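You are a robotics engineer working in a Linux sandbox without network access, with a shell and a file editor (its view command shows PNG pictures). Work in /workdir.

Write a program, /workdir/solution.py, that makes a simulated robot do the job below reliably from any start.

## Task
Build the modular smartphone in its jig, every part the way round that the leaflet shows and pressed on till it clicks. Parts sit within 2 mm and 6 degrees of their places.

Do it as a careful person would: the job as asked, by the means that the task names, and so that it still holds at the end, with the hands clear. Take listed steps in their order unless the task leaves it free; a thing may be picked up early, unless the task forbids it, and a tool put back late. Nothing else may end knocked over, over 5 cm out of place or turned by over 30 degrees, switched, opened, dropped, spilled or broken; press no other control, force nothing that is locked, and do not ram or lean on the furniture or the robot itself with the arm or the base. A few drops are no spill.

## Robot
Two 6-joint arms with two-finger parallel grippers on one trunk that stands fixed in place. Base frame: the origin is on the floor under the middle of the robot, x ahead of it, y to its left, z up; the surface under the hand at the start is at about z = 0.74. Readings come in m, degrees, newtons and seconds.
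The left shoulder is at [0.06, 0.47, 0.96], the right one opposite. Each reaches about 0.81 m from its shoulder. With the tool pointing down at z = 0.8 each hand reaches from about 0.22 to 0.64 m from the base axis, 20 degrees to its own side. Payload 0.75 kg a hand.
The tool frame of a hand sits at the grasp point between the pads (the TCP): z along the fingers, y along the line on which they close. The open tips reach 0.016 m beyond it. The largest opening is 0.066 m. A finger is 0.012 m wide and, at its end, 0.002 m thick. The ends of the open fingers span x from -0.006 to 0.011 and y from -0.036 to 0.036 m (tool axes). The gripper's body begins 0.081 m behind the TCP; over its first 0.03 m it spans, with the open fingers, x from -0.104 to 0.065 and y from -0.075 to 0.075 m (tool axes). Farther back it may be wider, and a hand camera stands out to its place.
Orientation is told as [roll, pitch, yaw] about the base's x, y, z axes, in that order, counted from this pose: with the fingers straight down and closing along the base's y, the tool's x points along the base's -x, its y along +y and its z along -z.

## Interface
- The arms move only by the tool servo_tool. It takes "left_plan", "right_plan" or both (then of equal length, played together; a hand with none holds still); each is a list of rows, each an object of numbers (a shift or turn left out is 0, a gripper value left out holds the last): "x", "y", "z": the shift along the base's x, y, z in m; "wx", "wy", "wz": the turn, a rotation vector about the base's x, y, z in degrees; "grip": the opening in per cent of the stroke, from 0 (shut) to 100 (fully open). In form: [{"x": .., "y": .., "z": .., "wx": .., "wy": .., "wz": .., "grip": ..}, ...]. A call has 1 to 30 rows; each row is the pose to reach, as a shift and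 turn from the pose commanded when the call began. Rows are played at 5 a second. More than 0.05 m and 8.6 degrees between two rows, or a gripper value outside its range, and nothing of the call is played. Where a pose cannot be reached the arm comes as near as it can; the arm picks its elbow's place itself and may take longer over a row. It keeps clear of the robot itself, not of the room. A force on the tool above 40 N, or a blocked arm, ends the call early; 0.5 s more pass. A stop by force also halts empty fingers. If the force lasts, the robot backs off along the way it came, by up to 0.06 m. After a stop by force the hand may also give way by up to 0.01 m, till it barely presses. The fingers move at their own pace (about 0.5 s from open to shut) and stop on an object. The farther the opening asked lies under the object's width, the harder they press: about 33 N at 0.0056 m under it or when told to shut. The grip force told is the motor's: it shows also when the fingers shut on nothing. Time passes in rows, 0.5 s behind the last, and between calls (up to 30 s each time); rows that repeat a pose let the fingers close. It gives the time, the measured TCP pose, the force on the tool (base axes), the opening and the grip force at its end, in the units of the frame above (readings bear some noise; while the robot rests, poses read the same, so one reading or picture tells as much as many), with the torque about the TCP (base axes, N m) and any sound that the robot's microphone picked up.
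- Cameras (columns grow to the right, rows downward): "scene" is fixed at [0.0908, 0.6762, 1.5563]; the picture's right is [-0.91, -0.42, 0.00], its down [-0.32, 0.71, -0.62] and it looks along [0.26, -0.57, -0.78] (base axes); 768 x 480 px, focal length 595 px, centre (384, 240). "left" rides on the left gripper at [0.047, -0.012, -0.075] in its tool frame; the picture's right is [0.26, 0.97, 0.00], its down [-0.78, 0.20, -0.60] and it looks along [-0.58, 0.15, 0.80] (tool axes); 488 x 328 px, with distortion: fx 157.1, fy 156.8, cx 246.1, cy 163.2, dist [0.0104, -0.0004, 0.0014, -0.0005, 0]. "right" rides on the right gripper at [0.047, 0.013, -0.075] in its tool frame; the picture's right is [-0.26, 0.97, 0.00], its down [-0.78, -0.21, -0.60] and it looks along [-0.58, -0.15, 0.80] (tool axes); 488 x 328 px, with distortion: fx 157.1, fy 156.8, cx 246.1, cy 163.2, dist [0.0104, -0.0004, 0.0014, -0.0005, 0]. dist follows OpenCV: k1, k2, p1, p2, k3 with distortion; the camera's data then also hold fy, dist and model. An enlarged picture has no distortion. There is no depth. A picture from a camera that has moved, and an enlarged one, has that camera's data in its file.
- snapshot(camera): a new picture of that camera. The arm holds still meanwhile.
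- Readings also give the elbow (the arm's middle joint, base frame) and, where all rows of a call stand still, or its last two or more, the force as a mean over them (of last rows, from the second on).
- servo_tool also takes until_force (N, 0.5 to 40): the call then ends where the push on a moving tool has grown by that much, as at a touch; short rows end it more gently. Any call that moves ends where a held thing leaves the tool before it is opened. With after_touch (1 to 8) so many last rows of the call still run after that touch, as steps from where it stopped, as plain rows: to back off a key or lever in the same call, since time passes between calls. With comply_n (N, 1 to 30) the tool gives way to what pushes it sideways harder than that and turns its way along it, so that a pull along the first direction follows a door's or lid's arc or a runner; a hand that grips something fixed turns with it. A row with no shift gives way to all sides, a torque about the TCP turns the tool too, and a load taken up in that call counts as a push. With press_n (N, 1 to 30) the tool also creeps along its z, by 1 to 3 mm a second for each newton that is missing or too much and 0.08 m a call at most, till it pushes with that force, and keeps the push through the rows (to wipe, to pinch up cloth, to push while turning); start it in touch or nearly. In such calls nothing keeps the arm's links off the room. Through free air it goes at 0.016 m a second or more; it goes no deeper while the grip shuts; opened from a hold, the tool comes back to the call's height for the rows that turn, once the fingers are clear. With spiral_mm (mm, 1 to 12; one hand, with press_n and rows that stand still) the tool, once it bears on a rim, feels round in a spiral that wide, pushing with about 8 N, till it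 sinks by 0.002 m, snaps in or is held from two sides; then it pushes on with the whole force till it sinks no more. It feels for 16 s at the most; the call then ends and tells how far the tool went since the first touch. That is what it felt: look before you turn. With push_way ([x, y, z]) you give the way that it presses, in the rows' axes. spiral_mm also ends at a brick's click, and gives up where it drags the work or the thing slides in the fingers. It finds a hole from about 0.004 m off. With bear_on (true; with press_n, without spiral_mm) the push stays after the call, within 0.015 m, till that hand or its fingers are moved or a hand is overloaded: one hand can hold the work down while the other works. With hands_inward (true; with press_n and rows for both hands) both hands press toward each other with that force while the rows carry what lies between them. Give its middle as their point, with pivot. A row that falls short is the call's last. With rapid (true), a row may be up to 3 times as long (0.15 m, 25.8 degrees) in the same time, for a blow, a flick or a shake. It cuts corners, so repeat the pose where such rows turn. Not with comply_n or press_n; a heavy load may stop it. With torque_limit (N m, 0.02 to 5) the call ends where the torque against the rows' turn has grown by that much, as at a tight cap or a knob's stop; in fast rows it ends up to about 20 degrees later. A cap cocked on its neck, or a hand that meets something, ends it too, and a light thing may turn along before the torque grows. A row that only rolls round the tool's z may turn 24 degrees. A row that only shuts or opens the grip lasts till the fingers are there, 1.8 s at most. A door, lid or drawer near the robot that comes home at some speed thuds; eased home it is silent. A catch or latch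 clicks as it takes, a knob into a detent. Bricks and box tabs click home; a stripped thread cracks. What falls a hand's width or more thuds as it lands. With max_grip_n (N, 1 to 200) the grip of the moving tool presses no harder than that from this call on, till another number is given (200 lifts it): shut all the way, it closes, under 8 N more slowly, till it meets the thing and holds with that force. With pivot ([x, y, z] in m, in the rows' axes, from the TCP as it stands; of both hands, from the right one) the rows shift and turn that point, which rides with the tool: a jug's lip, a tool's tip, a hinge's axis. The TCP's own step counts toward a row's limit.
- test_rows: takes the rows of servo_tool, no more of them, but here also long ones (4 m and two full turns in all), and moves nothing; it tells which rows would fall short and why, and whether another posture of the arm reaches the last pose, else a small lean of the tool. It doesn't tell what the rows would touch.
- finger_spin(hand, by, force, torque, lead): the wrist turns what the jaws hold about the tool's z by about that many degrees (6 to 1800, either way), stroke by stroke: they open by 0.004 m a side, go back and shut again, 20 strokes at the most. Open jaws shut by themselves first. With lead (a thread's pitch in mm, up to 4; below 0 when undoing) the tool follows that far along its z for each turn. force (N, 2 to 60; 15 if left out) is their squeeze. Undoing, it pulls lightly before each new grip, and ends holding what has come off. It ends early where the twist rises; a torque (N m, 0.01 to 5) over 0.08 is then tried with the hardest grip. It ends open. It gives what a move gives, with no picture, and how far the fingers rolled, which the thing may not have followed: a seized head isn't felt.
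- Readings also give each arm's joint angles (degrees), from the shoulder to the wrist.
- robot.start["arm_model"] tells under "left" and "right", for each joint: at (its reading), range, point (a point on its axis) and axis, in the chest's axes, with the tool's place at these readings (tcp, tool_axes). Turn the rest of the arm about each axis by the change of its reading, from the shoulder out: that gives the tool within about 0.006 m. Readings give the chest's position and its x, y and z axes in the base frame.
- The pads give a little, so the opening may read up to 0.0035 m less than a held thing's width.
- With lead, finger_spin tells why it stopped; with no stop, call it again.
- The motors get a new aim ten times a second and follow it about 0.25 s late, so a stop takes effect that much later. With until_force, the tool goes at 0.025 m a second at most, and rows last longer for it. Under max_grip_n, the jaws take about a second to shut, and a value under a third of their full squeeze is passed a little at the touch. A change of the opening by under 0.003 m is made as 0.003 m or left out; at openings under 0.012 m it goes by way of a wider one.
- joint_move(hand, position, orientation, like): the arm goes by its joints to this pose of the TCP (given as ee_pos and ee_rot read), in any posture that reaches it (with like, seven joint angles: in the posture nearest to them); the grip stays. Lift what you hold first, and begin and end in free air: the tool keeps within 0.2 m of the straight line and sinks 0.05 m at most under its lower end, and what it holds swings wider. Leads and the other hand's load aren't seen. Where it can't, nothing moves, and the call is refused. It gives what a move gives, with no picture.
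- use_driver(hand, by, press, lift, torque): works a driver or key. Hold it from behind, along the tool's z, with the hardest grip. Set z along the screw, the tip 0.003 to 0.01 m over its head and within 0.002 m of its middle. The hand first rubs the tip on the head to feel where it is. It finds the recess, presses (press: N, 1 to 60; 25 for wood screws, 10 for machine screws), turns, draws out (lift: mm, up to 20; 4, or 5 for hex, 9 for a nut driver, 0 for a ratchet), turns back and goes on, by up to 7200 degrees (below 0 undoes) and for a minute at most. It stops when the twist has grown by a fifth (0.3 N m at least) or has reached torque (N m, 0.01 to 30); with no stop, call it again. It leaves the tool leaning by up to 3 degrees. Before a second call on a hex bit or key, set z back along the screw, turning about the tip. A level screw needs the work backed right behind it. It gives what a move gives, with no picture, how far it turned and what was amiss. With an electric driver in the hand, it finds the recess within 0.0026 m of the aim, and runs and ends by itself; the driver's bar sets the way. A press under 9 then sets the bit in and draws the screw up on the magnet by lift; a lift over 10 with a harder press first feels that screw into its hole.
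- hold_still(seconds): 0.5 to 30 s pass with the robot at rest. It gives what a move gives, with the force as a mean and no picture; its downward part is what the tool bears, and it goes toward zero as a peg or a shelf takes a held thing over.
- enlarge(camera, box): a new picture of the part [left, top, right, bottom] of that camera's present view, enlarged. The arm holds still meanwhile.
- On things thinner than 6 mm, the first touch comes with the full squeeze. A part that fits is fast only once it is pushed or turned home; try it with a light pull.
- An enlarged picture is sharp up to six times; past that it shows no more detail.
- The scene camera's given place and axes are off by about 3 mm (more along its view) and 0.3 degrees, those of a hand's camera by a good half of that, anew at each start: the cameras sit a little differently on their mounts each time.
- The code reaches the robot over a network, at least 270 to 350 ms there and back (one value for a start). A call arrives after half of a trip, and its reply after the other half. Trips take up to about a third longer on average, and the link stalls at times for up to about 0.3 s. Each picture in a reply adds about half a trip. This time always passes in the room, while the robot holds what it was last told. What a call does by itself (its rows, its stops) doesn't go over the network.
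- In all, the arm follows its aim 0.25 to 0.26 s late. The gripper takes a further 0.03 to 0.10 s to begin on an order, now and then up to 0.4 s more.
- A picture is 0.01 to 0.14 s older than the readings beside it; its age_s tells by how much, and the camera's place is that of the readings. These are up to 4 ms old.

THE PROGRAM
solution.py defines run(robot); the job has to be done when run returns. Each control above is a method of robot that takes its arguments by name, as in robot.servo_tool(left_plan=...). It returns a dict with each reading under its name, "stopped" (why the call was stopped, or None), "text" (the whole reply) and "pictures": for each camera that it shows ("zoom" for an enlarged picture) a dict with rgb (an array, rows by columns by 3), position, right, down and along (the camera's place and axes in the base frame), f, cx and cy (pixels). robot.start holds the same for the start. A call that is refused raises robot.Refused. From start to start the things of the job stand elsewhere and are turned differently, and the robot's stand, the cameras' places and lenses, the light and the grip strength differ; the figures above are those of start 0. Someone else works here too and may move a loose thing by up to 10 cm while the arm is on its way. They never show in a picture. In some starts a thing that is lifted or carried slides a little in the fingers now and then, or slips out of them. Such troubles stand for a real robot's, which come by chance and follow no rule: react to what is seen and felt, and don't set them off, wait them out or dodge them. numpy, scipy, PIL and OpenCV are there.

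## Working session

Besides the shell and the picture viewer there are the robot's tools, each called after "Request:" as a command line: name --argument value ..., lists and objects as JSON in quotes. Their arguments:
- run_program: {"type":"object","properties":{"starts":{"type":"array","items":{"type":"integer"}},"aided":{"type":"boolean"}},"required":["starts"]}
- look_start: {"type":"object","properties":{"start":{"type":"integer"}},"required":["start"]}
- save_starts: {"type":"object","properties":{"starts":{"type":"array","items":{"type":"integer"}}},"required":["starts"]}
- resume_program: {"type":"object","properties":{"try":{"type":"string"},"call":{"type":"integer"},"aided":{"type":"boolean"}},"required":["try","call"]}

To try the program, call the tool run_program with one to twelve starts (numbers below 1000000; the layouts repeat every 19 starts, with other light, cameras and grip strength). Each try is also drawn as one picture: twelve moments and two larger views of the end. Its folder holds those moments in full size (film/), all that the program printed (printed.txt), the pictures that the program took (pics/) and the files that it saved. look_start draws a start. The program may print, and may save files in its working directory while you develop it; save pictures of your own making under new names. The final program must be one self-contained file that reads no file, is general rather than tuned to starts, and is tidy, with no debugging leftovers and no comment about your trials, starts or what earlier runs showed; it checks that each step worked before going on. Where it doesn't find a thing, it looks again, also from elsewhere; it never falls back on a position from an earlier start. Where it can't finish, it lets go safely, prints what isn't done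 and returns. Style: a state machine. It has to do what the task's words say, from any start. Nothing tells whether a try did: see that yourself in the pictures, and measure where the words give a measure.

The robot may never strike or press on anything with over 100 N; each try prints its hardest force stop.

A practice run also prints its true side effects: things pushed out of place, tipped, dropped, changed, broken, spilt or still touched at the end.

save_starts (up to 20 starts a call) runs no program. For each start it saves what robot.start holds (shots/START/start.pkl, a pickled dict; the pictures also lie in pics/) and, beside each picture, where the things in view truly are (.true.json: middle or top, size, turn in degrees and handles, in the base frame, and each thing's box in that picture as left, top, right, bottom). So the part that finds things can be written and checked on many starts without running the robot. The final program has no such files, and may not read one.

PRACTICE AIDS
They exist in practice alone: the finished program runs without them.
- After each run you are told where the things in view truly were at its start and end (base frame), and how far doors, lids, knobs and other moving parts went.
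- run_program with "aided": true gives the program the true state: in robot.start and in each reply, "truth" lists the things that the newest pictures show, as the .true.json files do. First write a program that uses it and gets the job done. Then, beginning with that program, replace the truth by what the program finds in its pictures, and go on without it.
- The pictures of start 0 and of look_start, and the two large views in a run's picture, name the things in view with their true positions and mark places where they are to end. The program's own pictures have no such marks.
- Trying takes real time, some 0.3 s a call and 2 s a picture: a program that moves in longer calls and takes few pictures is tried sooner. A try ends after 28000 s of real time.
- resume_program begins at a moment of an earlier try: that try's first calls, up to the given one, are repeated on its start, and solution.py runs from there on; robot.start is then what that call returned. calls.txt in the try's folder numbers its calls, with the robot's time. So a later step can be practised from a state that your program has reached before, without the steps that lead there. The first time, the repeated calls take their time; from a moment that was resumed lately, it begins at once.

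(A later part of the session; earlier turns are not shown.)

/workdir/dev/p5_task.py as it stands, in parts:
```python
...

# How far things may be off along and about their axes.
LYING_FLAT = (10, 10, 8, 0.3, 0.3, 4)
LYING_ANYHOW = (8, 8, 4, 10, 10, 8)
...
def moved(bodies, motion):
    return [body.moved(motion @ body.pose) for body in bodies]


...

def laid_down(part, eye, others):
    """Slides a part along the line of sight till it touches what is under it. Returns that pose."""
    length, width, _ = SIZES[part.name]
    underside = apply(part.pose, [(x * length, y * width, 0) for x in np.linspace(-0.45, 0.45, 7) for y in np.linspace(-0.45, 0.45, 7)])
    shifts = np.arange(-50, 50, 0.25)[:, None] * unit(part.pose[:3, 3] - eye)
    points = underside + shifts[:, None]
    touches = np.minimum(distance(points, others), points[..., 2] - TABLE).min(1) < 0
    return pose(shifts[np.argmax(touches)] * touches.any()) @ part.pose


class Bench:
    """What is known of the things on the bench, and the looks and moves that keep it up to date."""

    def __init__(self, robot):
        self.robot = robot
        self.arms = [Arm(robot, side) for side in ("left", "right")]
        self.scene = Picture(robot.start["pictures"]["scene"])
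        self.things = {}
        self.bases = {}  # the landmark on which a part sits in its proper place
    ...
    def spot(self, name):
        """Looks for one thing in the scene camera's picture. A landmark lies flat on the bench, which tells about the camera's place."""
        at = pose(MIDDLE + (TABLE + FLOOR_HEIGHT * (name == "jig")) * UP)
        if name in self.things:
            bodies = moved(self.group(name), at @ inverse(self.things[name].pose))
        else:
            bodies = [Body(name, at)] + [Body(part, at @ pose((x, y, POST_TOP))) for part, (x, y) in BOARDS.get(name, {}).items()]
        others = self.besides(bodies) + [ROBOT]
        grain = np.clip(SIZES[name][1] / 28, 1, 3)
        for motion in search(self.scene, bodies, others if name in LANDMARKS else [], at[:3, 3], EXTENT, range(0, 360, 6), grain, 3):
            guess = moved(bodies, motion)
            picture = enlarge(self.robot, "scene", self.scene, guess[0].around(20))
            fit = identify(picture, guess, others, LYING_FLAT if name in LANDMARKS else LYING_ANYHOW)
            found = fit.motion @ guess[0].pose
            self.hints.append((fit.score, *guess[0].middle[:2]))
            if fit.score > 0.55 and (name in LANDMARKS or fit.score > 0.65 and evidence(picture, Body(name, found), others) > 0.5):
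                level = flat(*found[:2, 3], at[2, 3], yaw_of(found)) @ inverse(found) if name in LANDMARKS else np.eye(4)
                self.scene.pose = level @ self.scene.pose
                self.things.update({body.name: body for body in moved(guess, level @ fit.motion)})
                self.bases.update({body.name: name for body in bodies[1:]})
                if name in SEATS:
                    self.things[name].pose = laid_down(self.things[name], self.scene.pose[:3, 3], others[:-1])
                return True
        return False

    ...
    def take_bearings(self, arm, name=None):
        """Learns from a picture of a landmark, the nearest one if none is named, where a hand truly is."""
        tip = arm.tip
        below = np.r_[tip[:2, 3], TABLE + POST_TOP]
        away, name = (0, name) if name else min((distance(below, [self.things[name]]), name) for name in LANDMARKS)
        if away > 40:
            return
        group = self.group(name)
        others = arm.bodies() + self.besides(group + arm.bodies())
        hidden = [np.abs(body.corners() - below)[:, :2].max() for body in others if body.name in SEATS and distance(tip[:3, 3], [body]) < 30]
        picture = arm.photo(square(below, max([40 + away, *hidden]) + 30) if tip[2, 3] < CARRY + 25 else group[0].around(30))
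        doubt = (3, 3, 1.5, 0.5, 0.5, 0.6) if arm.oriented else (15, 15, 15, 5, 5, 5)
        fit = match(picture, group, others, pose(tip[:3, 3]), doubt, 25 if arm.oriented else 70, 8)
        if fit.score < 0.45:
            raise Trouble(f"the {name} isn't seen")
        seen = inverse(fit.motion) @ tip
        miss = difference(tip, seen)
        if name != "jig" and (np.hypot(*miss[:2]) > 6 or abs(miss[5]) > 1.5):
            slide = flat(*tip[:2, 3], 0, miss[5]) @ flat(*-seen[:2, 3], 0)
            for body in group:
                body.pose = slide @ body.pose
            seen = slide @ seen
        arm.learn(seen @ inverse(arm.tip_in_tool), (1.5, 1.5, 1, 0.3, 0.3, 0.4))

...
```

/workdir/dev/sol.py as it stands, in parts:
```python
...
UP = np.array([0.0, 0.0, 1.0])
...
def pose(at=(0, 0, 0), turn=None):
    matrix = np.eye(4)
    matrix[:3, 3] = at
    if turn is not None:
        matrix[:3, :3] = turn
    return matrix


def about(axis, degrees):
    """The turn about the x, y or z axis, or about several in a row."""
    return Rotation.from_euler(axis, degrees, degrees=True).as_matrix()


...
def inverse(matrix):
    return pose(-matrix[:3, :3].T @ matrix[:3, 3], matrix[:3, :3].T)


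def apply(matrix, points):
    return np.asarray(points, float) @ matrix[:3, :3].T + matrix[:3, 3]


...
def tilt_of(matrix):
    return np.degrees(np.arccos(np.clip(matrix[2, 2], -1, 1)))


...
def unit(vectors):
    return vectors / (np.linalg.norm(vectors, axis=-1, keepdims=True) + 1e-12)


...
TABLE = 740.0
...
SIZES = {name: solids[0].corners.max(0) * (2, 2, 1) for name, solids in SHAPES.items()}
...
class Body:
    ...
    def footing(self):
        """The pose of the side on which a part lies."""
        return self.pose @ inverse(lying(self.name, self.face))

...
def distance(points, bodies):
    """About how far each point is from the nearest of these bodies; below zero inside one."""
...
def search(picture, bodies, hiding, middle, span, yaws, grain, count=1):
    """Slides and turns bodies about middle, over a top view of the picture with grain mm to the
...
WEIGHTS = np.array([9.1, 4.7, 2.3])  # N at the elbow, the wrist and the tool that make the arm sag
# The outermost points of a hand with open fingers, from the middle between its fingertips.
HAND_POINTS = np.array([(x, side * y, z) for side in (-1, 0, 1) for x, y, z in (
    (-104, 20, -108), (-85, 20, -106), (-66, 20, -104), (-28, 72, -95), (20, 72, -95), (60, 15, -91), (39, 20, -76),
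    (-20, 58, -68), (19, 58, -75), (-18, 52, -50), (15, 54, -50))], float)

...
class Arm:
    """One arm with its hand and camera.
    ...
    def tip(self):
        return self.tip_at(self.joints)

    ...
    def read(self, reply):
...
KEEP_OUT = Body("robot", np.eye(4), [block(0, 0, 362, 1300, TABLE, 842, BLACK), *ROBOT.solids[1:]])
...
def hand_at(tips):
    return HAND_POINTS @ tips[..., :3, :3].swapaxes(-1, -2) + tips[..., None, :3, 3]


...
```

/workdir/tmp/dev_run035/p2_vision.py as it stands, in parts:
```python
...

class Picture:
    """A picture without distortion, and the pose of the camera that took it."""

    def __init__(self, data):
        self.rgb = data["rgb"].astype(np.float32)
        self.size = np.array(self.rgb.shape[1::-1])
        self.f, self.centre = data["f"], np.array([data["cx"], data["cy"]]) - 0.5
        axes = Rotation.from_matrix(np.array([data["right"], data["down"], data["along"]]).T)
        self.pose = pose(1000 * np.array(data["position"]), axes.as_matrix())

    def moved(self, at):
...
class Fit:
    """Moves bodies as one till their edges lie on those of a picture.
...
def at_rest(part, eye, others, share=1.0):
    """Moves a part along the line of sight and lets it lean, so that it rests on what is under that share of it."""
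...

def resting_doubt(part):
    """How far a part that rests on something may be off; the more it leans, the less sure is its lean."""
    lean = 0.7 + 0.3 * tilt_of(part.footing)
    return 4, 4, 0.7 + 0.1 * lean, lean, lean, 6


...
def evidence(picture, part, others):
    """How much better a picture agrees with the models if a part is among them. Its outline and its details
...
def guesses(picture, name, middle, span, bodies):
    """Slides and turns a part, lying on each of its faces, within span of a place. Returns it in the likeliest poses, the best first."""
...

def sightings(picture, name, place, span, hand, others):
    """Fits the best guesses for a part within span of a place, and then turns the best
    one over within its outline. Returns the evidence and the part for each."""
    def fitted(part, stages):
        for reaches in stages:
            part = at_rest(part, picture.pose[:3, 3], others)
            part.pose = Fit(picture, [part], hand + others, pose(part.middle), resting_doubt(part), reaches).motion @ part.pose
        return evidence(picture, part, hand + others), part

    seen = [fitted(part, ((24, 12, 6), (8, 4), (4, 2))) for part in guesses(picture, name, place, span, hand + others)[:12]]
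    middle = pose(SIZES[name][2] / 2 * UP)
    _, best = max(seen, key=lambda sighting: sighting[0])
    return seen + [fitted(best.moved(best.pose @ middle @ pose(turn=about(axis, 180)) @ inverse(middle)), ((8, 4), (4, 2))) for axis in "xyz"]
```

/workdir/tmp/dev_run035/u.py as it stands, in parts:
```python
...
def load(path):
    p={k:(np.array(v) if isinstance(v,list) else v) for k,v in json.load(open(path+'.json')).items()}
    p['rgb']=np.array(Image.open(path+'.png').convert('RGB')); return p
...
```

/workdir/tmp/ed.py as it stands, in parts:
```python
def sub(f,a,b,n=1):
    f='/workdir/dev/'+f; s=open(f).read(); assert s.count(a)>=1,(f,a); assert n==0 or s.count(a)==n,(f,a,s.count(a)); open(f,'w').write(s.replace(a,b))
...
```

View /workdir/tmp/a.png

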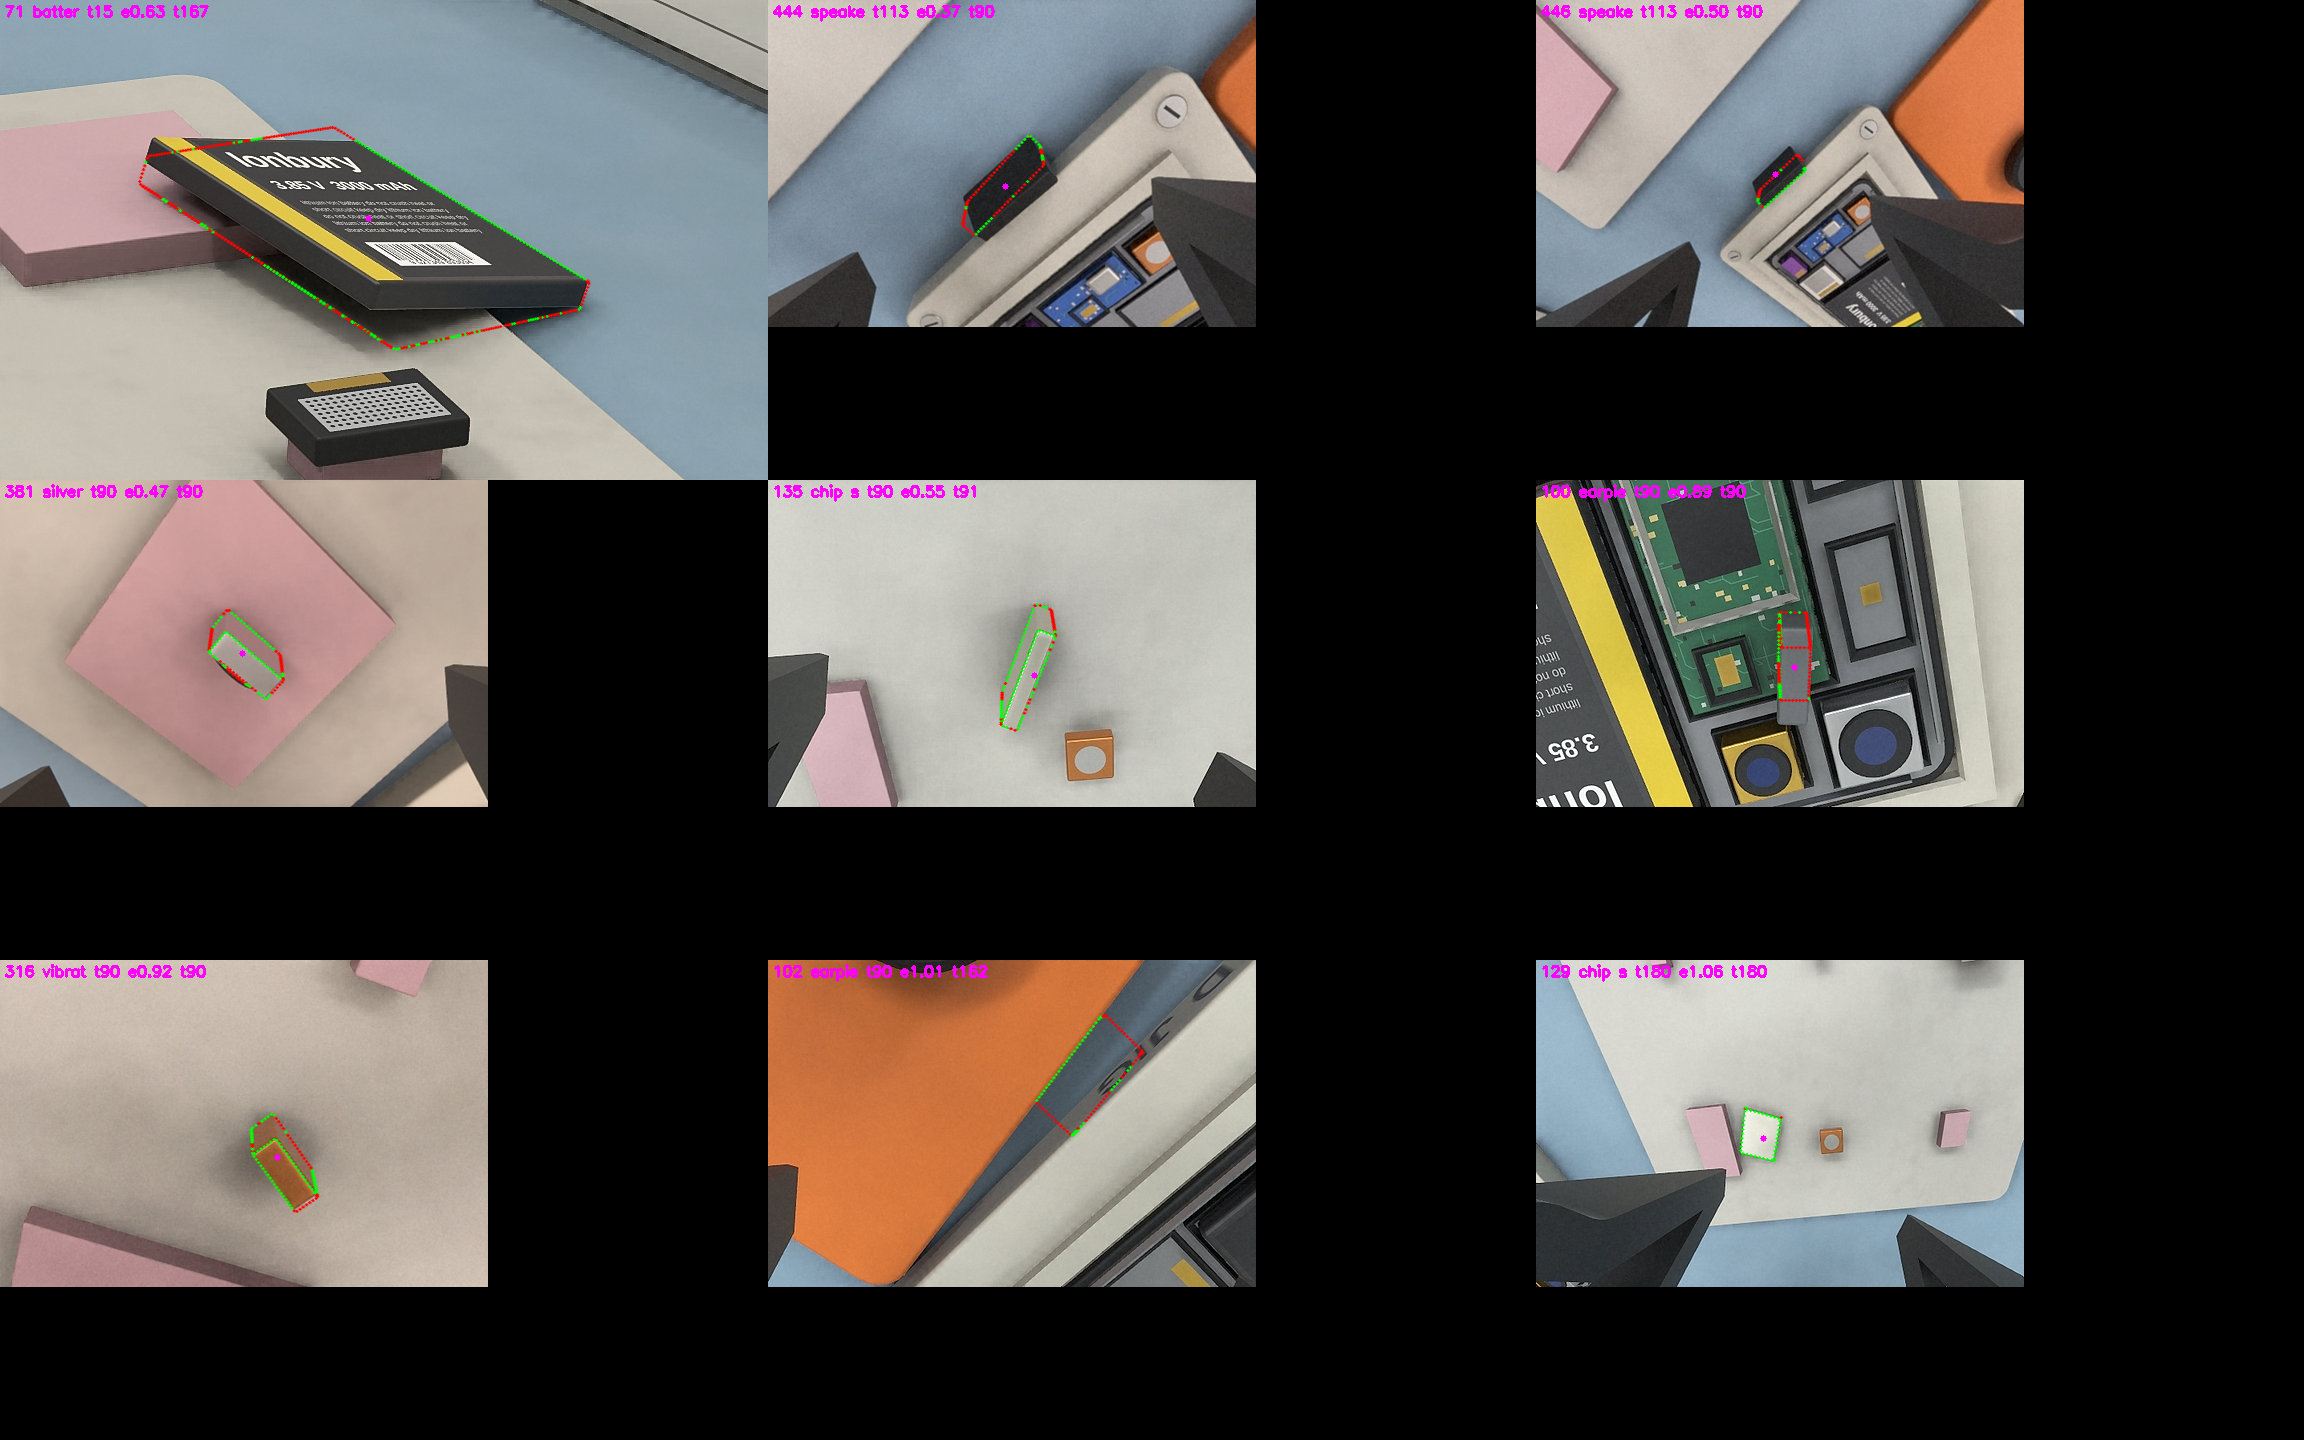

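```bash
cd /workdir; cat dev/p0_head.py | sed -n 1,200p | grep -v "^$" | cut -c1-170 | sed -n 14,140p; sed -n 1,50p dev/p1_models.tpl | grep -v "^$" | cut -c1-170; sed -n 140,220p dev/p1_models.tpl | grep -v "^$" | cut -c1-170
```

```text
UP = np.array([0.0, 0.0, 1.0])
FINGERS_DOWN = np.diag([-1.0, 1.0, -1.0])
# ---------------------------------------------------------------- geometry
def pose(at=(0, 0, 0), turn=None):
    matrix = np.eye(4)
    matrix[:3, 3] = at
    if turn is not None:
        matrix[:3, :3] = turn
    return matrix
def about(axis, degrees):
    """The turn about the x, y or z axis, or about several in a row."""
    return Rotation.from_euler(axis, degrees, degrees=True).as_matrix()
def flat(x, y, z, yaw=0.0):
    return pose((x, y, z), about("z", yaw))
def inverse(matrix):
    return pose(-matrix[:3, :3].T @ matrix[:3, 3], matrix[:3, :3].T)
def apply(matrix, points):
    return np.asarray(points, float) @ matrix[:3, :3].T + matrix[:3, 3]
def to_vector(matrix):
    """A pose as its shift and its rotation vector in degrees."""
    return np.r_[matrix[:3, 3], Rotation.from_matrix(matrix[:3, :3]).as_rotvec(degrees=True)]
def from_vector(vector):
    return pose(vector[:3], Rotation.from_rotvec(vector[3:], degrees=True).as_matrix())
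def difference(first, second):
    """How far one pose is from another, along and about the base's axes."""
    return to_vector(pose((first - second)[:3, 3], first[:3, :3] @ second[:3, :3].T))
def raised(matrix, height):
    return pose(height * UP) @ matrix
def yaw_of(matrix):
    return np.degrees(np.arctan2(matrix[1, 0], matrix[0, 0]))
def tilt_of(matrix):
    return np.degrees(np.arccos(np.clip(matrix[2, 2], -1, 1)))
def wrap(degrees, period=360.0):
    return (degrees + period / 2) % period - period / 2
def unit(vectors):
    return vectors / (np.linalg.norm(vectors, axis=-1, keepdims=True) + 1e-12)
# ------------------------------------------------------------------ models
TABLE = 740.0
BLACK, SLATE, GREY, WHITE = (28, 28, 32), (70, 74, 84), (120, 122, 128), (200, 200, 205)
STEEL, GOLD, NAVY, PINK = (165, 165, 168), (200, 155, 50), (25, 35, 85), (175, 130, 145)
CREAM, BOARD, BENCH, ORANGE = (190, 186, 170), (165, 163, 156), (100, 130, 155), (200, 95, 40)
class Solid:
    """A convex solid between two rings of corners. A shiny one may look light or dark;
    of a vague one only the bulk is known, so it hides things but its edges aren't used."""
    def __init__(self, low, high, colour, shiny=False, vague=False):
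        self.corners = np.vstack([low, high]).astype(float)
        self.colour, self.shiny, self.vague = np.array(colour, float), shiny, vague
        self.planes = np.unique(ConvexHull(self.corners).equations.round(5), axis=0)
        n = len(low)
        edges = [(n + i, n + (i + 1) % n) for i in range(n)]
        if np.linalg.norm(self.corners[0] - self.corners[n]) > 0.35:
            edges += [(i, (i + 1) % n) for i in range(n)]
            edges += [(i, n + i) for i in range(n) if n == 4]
        self.edges = np.array(edges)
def ring(x, y, length, width, z, radius=0.0):
    """The corners of a rectangle, rounded by radius."""
    arc = np.radians(np.linspace(0, 90, 4 if radius < 3 else 8) if radius else [45])
    points = [(x + sx * (length / 2 - radius) + radius * np.cos(a + k * np.pi / 2),
               y + sy * (width / 2 - radius) + radius * np.sin(a + k * np.pi / 2), z)
              for k, (sx, sy) in enumerate([(1, 1), (-1, 1), (-1, -1), (1, -1)]) for a in arc]
    return np.array(points)
def block(x, y, length, width, bottom, top, colour, radius=0.0, **looks):
    return Solid(ring(x, y, length, width, bottom, radius), ring(x, y, length, width, top, radius), colour, **looks)
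def disc(x, y, diameter, bottom, top, colour, **looks):
    angles = np.linspace(0, 2 * np.pi, 32 if diameter > 8 else 16, endpoint=False)
    rim = np.c_[x + diameter / 2 * np.cos(angles), y + diameter / 2 * np.sin(angles), np.zeros(len(angles))]
    return Solid(rim + bottom * UP, rim + top * UP, colour, **looks)
def fence(x, y, length, width, bottom, top, colour, play=<play=0.24>, wall=<wall=1.28>, bevel=<bevel=1.13>, **looks):
    """The four bevelled walls of a pocket for a part of that length and width."""
    section = (play, bottom), (play, top - bevel), (play + wall, top), (play + wall, bottom)
    corners = np.stack([ring(x, y, length + 2 * out, width + 2 * out, z) for out, z in section], axis=1)
    return [Solid(corners[i - 1], corners[i], colour, **looks) for i in range(4)]
}
BOARD_TOP, POST_TOP = <boardh=4.24>, 12.0
def board_shape(name):
    solids = [block(0, 0, 200, 230, 0, BOARD_TOP, BOARD, <boardr=8>)]
    for part, (x, y) in BOARDS[name].items():
        length, width, _ = SIZES[part]
        if part == "flex strip":
            solids += [block(x + end, y, 8, 16, BOARD_TOP, POST_TOP, PINK, vague=True) for end in (-50, 50)]
        else:
            solids.append(block(x, y, max(length - 6, 5), max(width - 6, 5), BOARD_TOP, POST_TOP, PINK))
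    if name == "right board":
        solids.append(block(<pinkx=-45>, <pinky=65>, <pinkl=50>, <pinkw=54>, BOARD_TOP, POST_TOP, PINK))
    return solids
SHAPES["jig"] = jig_shape()
SHAPES.update({name: board_shape(name) for name in BOARDS})
SIZES.update({name: SHAPES[name][0].corners.max(0) * (2, 2, 1) for name in ("jig", *BOARDS)})
# The fingertips' straight ends, in the tool's axes.
TIP_X, TIP_Z, TIP_WIDTH = <tipx=2.5>, 16.0, <tipw=10.14>
def finger_shape(side):
    """A finger whose inner face ends in the plane y = 0, and that stands out to one side."""
    back, front = TIP_X - TIP_WIDTH / 2, TIP_X + TIP_WIDTH / 2
    end = [(back, <fi0=-0.06>, <fz0=15.89>), (front, <fi0>, TIP_Z), (<fx0=7.36>, <fo0=1.79>, <fz1=16>), (back, <fo0>, <fz0>)]
    middle = [(<fb1=-12.46>, <fi1=2.66>, -12), (<ff1=12.79>, <fi2=1.58>, -12), (<ff2=12.9>, <fo1=14.1>, -12), (<fb1>, <fo1>, -12)]
    root = [(x, y, z) for z, xs, ys in ((-60, (-26, 30), (4, 42)), (-20, (-12, 16), (3, 24))) for x in xs for y in ys]
    mirror = np.array([1, side, 1])
    return [Solid(mirror * middle, mirror * end, BLACK), Solid(mirror * root[:4], mirror * root[4:], BLACK, vague=True)]
FINGERS = {side: finger_shape(side) for side in (-1, 1)}
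# A part may lie upright, upside down, or on one of its sides.
FACES = [about("x", angle) for angle in (0, 180, 90, -90)] + [about("y", angle) for angle in (90, -90)]
class Body:
    def __init__(self, name, at, solids=None):
        self.name, self.pose, self.solids = name, at, solids or SHAPES[name]
    def moved(self, at):
        return Body(self.name, at, self.solids)
    @property
    def middle(self):
        return apply(self.pose, (0, 0, SIZES[self.name][2] / 2))
    @property
    def face(self):
        return max(FACES, key=lambda face: face[2] @ self.pose[2, :3])
    @property
    def upright(self):
        return self.face is FACES[0]
    @property
    def footing(self):
        """The pose of the side on which a part lies."""
        return self.pose @ inverse(lying(self.name, self.face))
    def corners(self):
        return apply(self.pose, np.vstack([solid.corners for solid in self.solids]))
    def around(self, margin):
        """The corners of a box that leaves margin mm around the body."""
        length, width, height = SIZES[self.name]
        return apply(self.pose, np.vstack([ring(0, 0, length + 2 * margin, width + 2 * margin, z) for z in (0, height)]))
def lying(name, turn):
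    """The pose of a part that is turned like that and stands on the ground with its middle over the origin."""
    middle = turn @ (0, 0, SIZES[name][2] / 2)
    return pose((-middle[0], -middle[1], -Body(name, pose(turn=turn)).corners()[:, 2].min()), turn)
```

```bash
cd /workdir; cat > tmp/rb.py <<'E'
# rb.py: poses at which the arm was held back from the robot's body, and how near the hand and wrist then were to it
import sys; sys.path.insert(0,'/workdir/dev')
from v import *
import re
class R: start=pickle.load(open('shots/0/start.pkl','rb'))
for f in sorted(glob.glob('runs/0[23]*/log.txt')):
    ns=[int(m[1]) for m in re.finditer(r"!! (\d+) .*robot's body",open(f).read())]
    if not ns or not glob.glob(f[:-3]+'pkl'): continue
    st,log=pickle.load(open(f[:-3]+'pkl','rb')); R.start=st; seen=[]
    for n,name,k,r in log:
        if n in ns and name=='servo_tool':
            side='left' if 'left_plan' in k else 'right'
            try: a=Arm(R,side)
            except Exception: R.start=dict(st,pictures=pickle.load(open('shots/0/start.pkl','rb'))['pictures']); a=Arm(R,side)
            a.read(r); tip=a.tip
            if any(np.linalg.norm(tip[:3,3]-s)<15 for s in seen): continue
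            seen.append(tip[:3,3]); h=distance(hand_at(tip),[KEEP_OUT])
            ax=[distance(apply(tip,[(0,0,-z)]),[KEEP_OUT])[0] for z in (100,140,180,215)]
            print(f[5:16],n,side[0],tip[:3,3].round(),'tilt %.0f'%(180-tilt_of(tip)),'hand %.0f'%h.min(),HAND_POINTS[h.argmin()],'axis',np.round(ax),'x-axis',tip[:3,0].round(1),re.search(r'short by [\d.]+',r['text'])[0] if 'short by' in r['text'] else '')
E
python tmp/rb.py
```

```text
025_start18 589 l [224. 237. 795.] tilt 2 hand 2 [-18. -52. -50.] axis [ 53.  93. 133. 168.] x-axis [0.6 0.8 0. ] 
031_start12 227 l [349. 103. 794.] tilt 37 hand 19 [-104.   20. -108.] axis [108.  84.  95. 123.] x-axis [ 0.8 -0.1  0.6] short by 0.021
031_start12 1340 r [329. -38. 846.] tilt 81 hand 46 [ 20. -72. -95.] axis [49. 26. 33. 38.] x-axis [-0.2 -0.  -1. ] short by 0.004
031_start13 392 l [353.  24. 770.] tilt 38 hand 22 [-104.  -20. -108.] axis [111.  86.  70.  98.] x-axis [0.8 0.1 0.6] short by 0.004
031_start13 402 l [347.  42. 793.] tilt 36 hand 17 [-104.  -20. -108.] axis [107.  84.  96. 124.] x-axis [0.8 0.2 0.6] short by 0.018
031_start13 685 r [352.  21. 787.] tilt 38 hand 21 [-104.   20. -108.] axis [109.  84.  86. 114.] x-axis [ 0.8 -0.1  0.6] short by 0.003
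031_start5/ 302 l [331. 119. 790.] tilt 32 hand 5 [-104.  -20. -108.] axis [ 97.  76. 100. 130.] x-axis [0.8 0.4 0.5] short by 0.001
033_start22 417 l [216.  46. 787.] tilt 3 hand -1 [ 15. -54. -50.] axis [ 45.  85. 124. 159.] x-axis [-0.9  0.5  0.1] short by 0.01
033_start4/ 621 l [220. 543. 785.] tilt 1 hand 18 [ 19. -58. -75.] axis [43. 83. 93. 93.] x-axis [-1.  0. -0.] short by 0.009
033_start45 121 l [209.  59. 809.] tilt 3 hand 18 [ 15.   0. -50.] axis [ 67. 107. 147. 182.] x-axis [-0.9  0.5  0. ] short by 0.004
033_start45 788 r [ 220. -210.  785.] tilt 1 hand -4 [ 15.  54. -50.] axis [ 43.  83. 123. 158.] x-axis [-0.8 -0.5 -0. ] short by 0.003
033_start45 811 r [ 219. -241.  785.] tilt 1 hand -4 [ 15.  54. -50.] axis [ 43.  83. 123. 158.] x-axis [-0.8 -0.5 -0. ] short by 0.02
033_start45 829 l [ 221. -186.  782.] tilt 23 hand -0 [ 15. -54. -50.] axis [ 36.  68. 105. 137.] x-axis [-0.9  0.4 -0.2] short by 0.017
033_start53 1761 l [209. 249. 807.] tilt 2 hand 14 [ 15.   0. -50.] axis [ 65. 105. 145. 180.] x-axis [-0.9  0.5 -0. ] short by 0.009
033_start6/ 164 l [193.  24. 781.] tilt 3 hand -3 [ 15.  54. -50.] axis [ 39.  79. 119. 154.] x-axis [-1.  -0.   0.1] short by 0.006
036_start45 145 l [320. 136. 772.] tilt 53 hand 29 [ 60.  15. -91.] axis [61. 29. 39. 60.] x-axis [-0.6 -0.1 -0.8] short by 0.004
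```

```bash
cd /workdir/tmp; cat ed.py; python - <<'E'
from ed import *
sub(A,'''    (-20, 58, -68), (19, 58, -75), (-18, 52, -50), (15, 54, -50))], float)''','''    (-20, 58, -68), (19, 58, -75), (-18, 52, -50), (15, 54, -50), (30, 20, -140), (30, 20, -175))], float)''')
sub(A,"# The outermost points of a hand with open fingers, from","# The outermost points of a wrist and a hand with open fingers, from")
old=open('/workdir/dev/p5_task.py').read()
i,j=old.index('def laid_down'),old.index('class Bench:')
k,l=old.index('# How far things may be off'),old.index('def moved(')
doubts=old[k:l].rstrip()+'\n'
open('/workdir/dev/p5_task.py','w').write(old[:k].rstrip()+'\n\n\n'+old[l:i]+old[j:])
sub(V,'''a picture


class Picture:''','''a picture

'''+doubts+'''

class Picture:''')
sub(V,'''def resting_doubt(part):''','''def laid_down(part, eye, others):
    """Slides a part along the line of sight till it touches what is under it."""
    length, width, height = SIZES[part.name]
    shares = np.linspace(-0.47, 0.47, 7)
    faces = apply(part.pose, list(itertools.product(shares * length, shares * width, (0, height))))
    shifts = np.arange(-50, 50, 0.25)[:, None] * unit(part.middle - eye)
    points = faces + shifts[:, None]
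    near = [body for body in others if distance(part.middle, [body]) < 50 + length + width]
    touches = np.minimum(distance(points, near), points[..., 2] - TABLE).min(1) < 0
    return part.moved(pose(shifts[np.argmax(touches)] * touches.any()) @ part.pose)


def resting_doubt(part):''')
sub(T,"self.things[name].pose = laid_down(self.things[name], self.scene.pose[:3, 3], others[:-1])","self.things[name] = laid_down(self.things[name], self.scene.pose[:3, 3], others[:-1])")
s=open('/workdir/dev/p2_vision.py').read()
s=s[:s.index('def sightings(')]+'''def sightings(picture, name, place, span, hand, others):
    """Fits the best guesses for a part within span of a place. Then it turns the best one over within
    its outline, and lets it lean on something. Returns the evidence and the part for each."""
    eye, middle = picture.pose[:3, 3], pose(SIZES[name][2] / 2 * UP)

    def fitted(part, doubt, reaches):
        return part.moved(Fit(picture, [part], hand + others, pose(part.middle), doubt, reaches).motion @ part.pose)

    def resting(part, stages):
        for reaches in stages:
            part = at_rest(part, eye, others)
            part = fitted(part, resting_doubt(part), reaches)
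        return evidence(picture, part, hand + others), part

    def leaning(part, axis, angle):
        part = part.moved(pose(part.middle, Rotation.from_rotvec(angle * axis, degrees=True).as_matrix()) @ pose(-part.middle) @ part.pose)
        part = laid_down(fitted(part, LYING_ANYHOW, (24, 12, 6)), eye, others)
        part = fitted(part, (4, 4, 1, 10, 10, 6), (8, 4, 2))
        return evidence(picture, part, hand + others) - 0.4, part

    def best():
        return max(seen, key=lambda sighting: sighting[0])

    seen = [resting(part, ((24, 12, 6), (8, 4), (4, 2))) for part in guesses(picture, name, place, span, hand + others)[:12]]
    _, part = best()
    seen += [resting(part.moved(part.pose @ middle @ pose(turn=about(axis, 180)) @ inverse(middle)), ((8, 4), (4, 2))) for axis in "xyz"]
    weight, part = best()
    return seen + [leaning(part, axis, angle) for axis in part.footing[:3, :2].T for angle in (-25, 25) if 0 < weight < 1.5]
'''
open('/workdir/dev/p2_vision.py','w').write(s)
E
grep -n "def distance" -A16 ../dev/p1_models.tpl; (SET=set2.pkl python gs.py close 0 & sleep 3; SET=set2.pkl python gs.py close 1; wait); python gr.py close
```

```text
def sub(f,a,b,n=1):
    f='/workdir/dev/'+f; s=open(f).read(); assert s.count(a)>=1,(f,a); assert n==0 or s.count(a)==n,(f,a,s.count(a)); open(f,'w').write(s.replace(a,b))
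def between(f,a,b,new):
    f='/workdir/dev/'+f; s=open(f).read(); i=s.index(a); j=s.index(b,i); open(f,'w').write(s[:i]+new+s[j:])
A,P,T,V='p3_arm.py','p4_plan.py','p5_task.py','p2_vision.py'
221:def distance(points, bodies):
222-    """About how far each point is from the nearest of these bodies; below zero inside one."""
223-    nearest = np.full(points.shape[:-1], np.inf)
224-    for body in bodies:
225-        local = apply(inverse(body.pose), points)
226-        for solid in body.solids:
227-            nearest = np.minimum(nearest, (local @ solid.planes[:, :3].T + solid.planes[:, 3]).max(-1))
228-    return nearest
229-
230-
231-def fingers(tool, opening):
232-    return [Body("finger", tool @ pose((0, side * opening / 2, 0)), FINGERS[side]) for side in (-1, 1)]
233-
2.4 s each
2.4 s each
71 battery 15 0.63/167/6 0.45/16/4 0.33/167/6 -0.48/11/6
72 battery 15 0.60/167/6 0.46/16/4 0.34/167/6 -0.63/11/6
good 104 of 106 [(0.47, 381, 'silv', 90), (0.55, 135, 'chip', 90), (0.89, 100, 'earp', 90), (1.04, 316, 'vibr', 90), (1.06, 129, 'chip', 180), (1.07, 486, 'chip', 180), (1.2, 249, 'earp', 90), (1.21, 330, 'card', 180), (1.22, 444, 'spea', 113), (1.23, 490, 'chip', 90), (1.24, 231, 'earp', 90), (1.24, 446, 'spea', 113), (1.33, 110, 'earp', 90), (1.37, 195, 'gold', 3)]
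neg 16 [(1.01, 102, 'earp'), (0.06, 386, 'silv'), (-0.28, 388, 'silv'), (-0.39, 384, 'silv'), (-0.43, 131, 'chip'), (-0.72, 448, 'spea'), (-1.03, 332, 'card'), (-1.41, 70, 'batt'), (-2.86, 450, 'spea'), (-2.9, 387, 'silv'), (-2.91, 389, 'silv'), (-2.92, 309, 'vibr'), (-2.95, 296, 'red '), (-3.08, 449, 'spea')]
```

```bash
cd /workdir; ls; ls dev tmp | head -120; cmp solution.py tmp/solution_run035.py && echo same; wc -l dev/p*
```

```text
dev
pics
runs
shots
solution.py
start0
tmp
dev:
__pycache__
build.py
calib.py
dbg.py
mk.sh
p0_head.py
p1_models.tpl
p2_vision.py
p3_arm.py
p4_plan.py
p5_task.py
sol.py
u.py
v.py
x.py

tmp:
__pycache__
a.png
b.png
bs.py
c.png
c1.py
c10.py
c11.py
c2.py
c3.py
c4.py
c5.py
c6.py
c7.py
c8.py
c9.py
ca.py
ca0.pkl
ca1.pkl
cb.py
cc.py
cd.py
ce.py
ck.py
cl.py
dd.py
desc.py
dev_ctx4
dev_ctx5_start
dev_ctx6_start
dev_ctx7_start
dev_ctx8_start
dev_ctx9_start
dev_run035
drop.py
ds.py
e1.py
e10.py
e11.py
e12.py
e2.py
e3.py
e9.py
ea.py
eb.py
ed.py
ep.py
f.py
fc.py
flip.py
fr.py
fr2.py
ft.py
ft0.pkl
ft1.pkl
fv.py
fz.py
fz1.py
fz2.py
fz3.py
fz4.py
fz4_0.pkl
fz4_1.pkl
gr.py
gs.py
gs_close0.pkl
gs_close1.pkl
gs_wide0.pkl
gs_wide1.pkl
gt.py
gv.py
hl.py
hs.py
hs2.py
id1.py
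id10.py
id11.py
id2.py
id3.py
id4.py
id5.py
id6.py
id7.py
id8.py
id9.py
j1.py
j2.py
j3.py
k.py
ko.py
ko2.py
lay.py
layouts.pkl
le.py
leaf.py
leaflet.png
lg.py
ls.py
ls2.py
lv.py
m0.png
m1.png
same
   81 dev/p0_head.py
  233 dev/p1_models.tpl
  423 dev/p2_vision.py
  296 dev/p3_arm.py
  238 dev/p4_plan.py
  501 dev/p5_task.py
 1772 total
```

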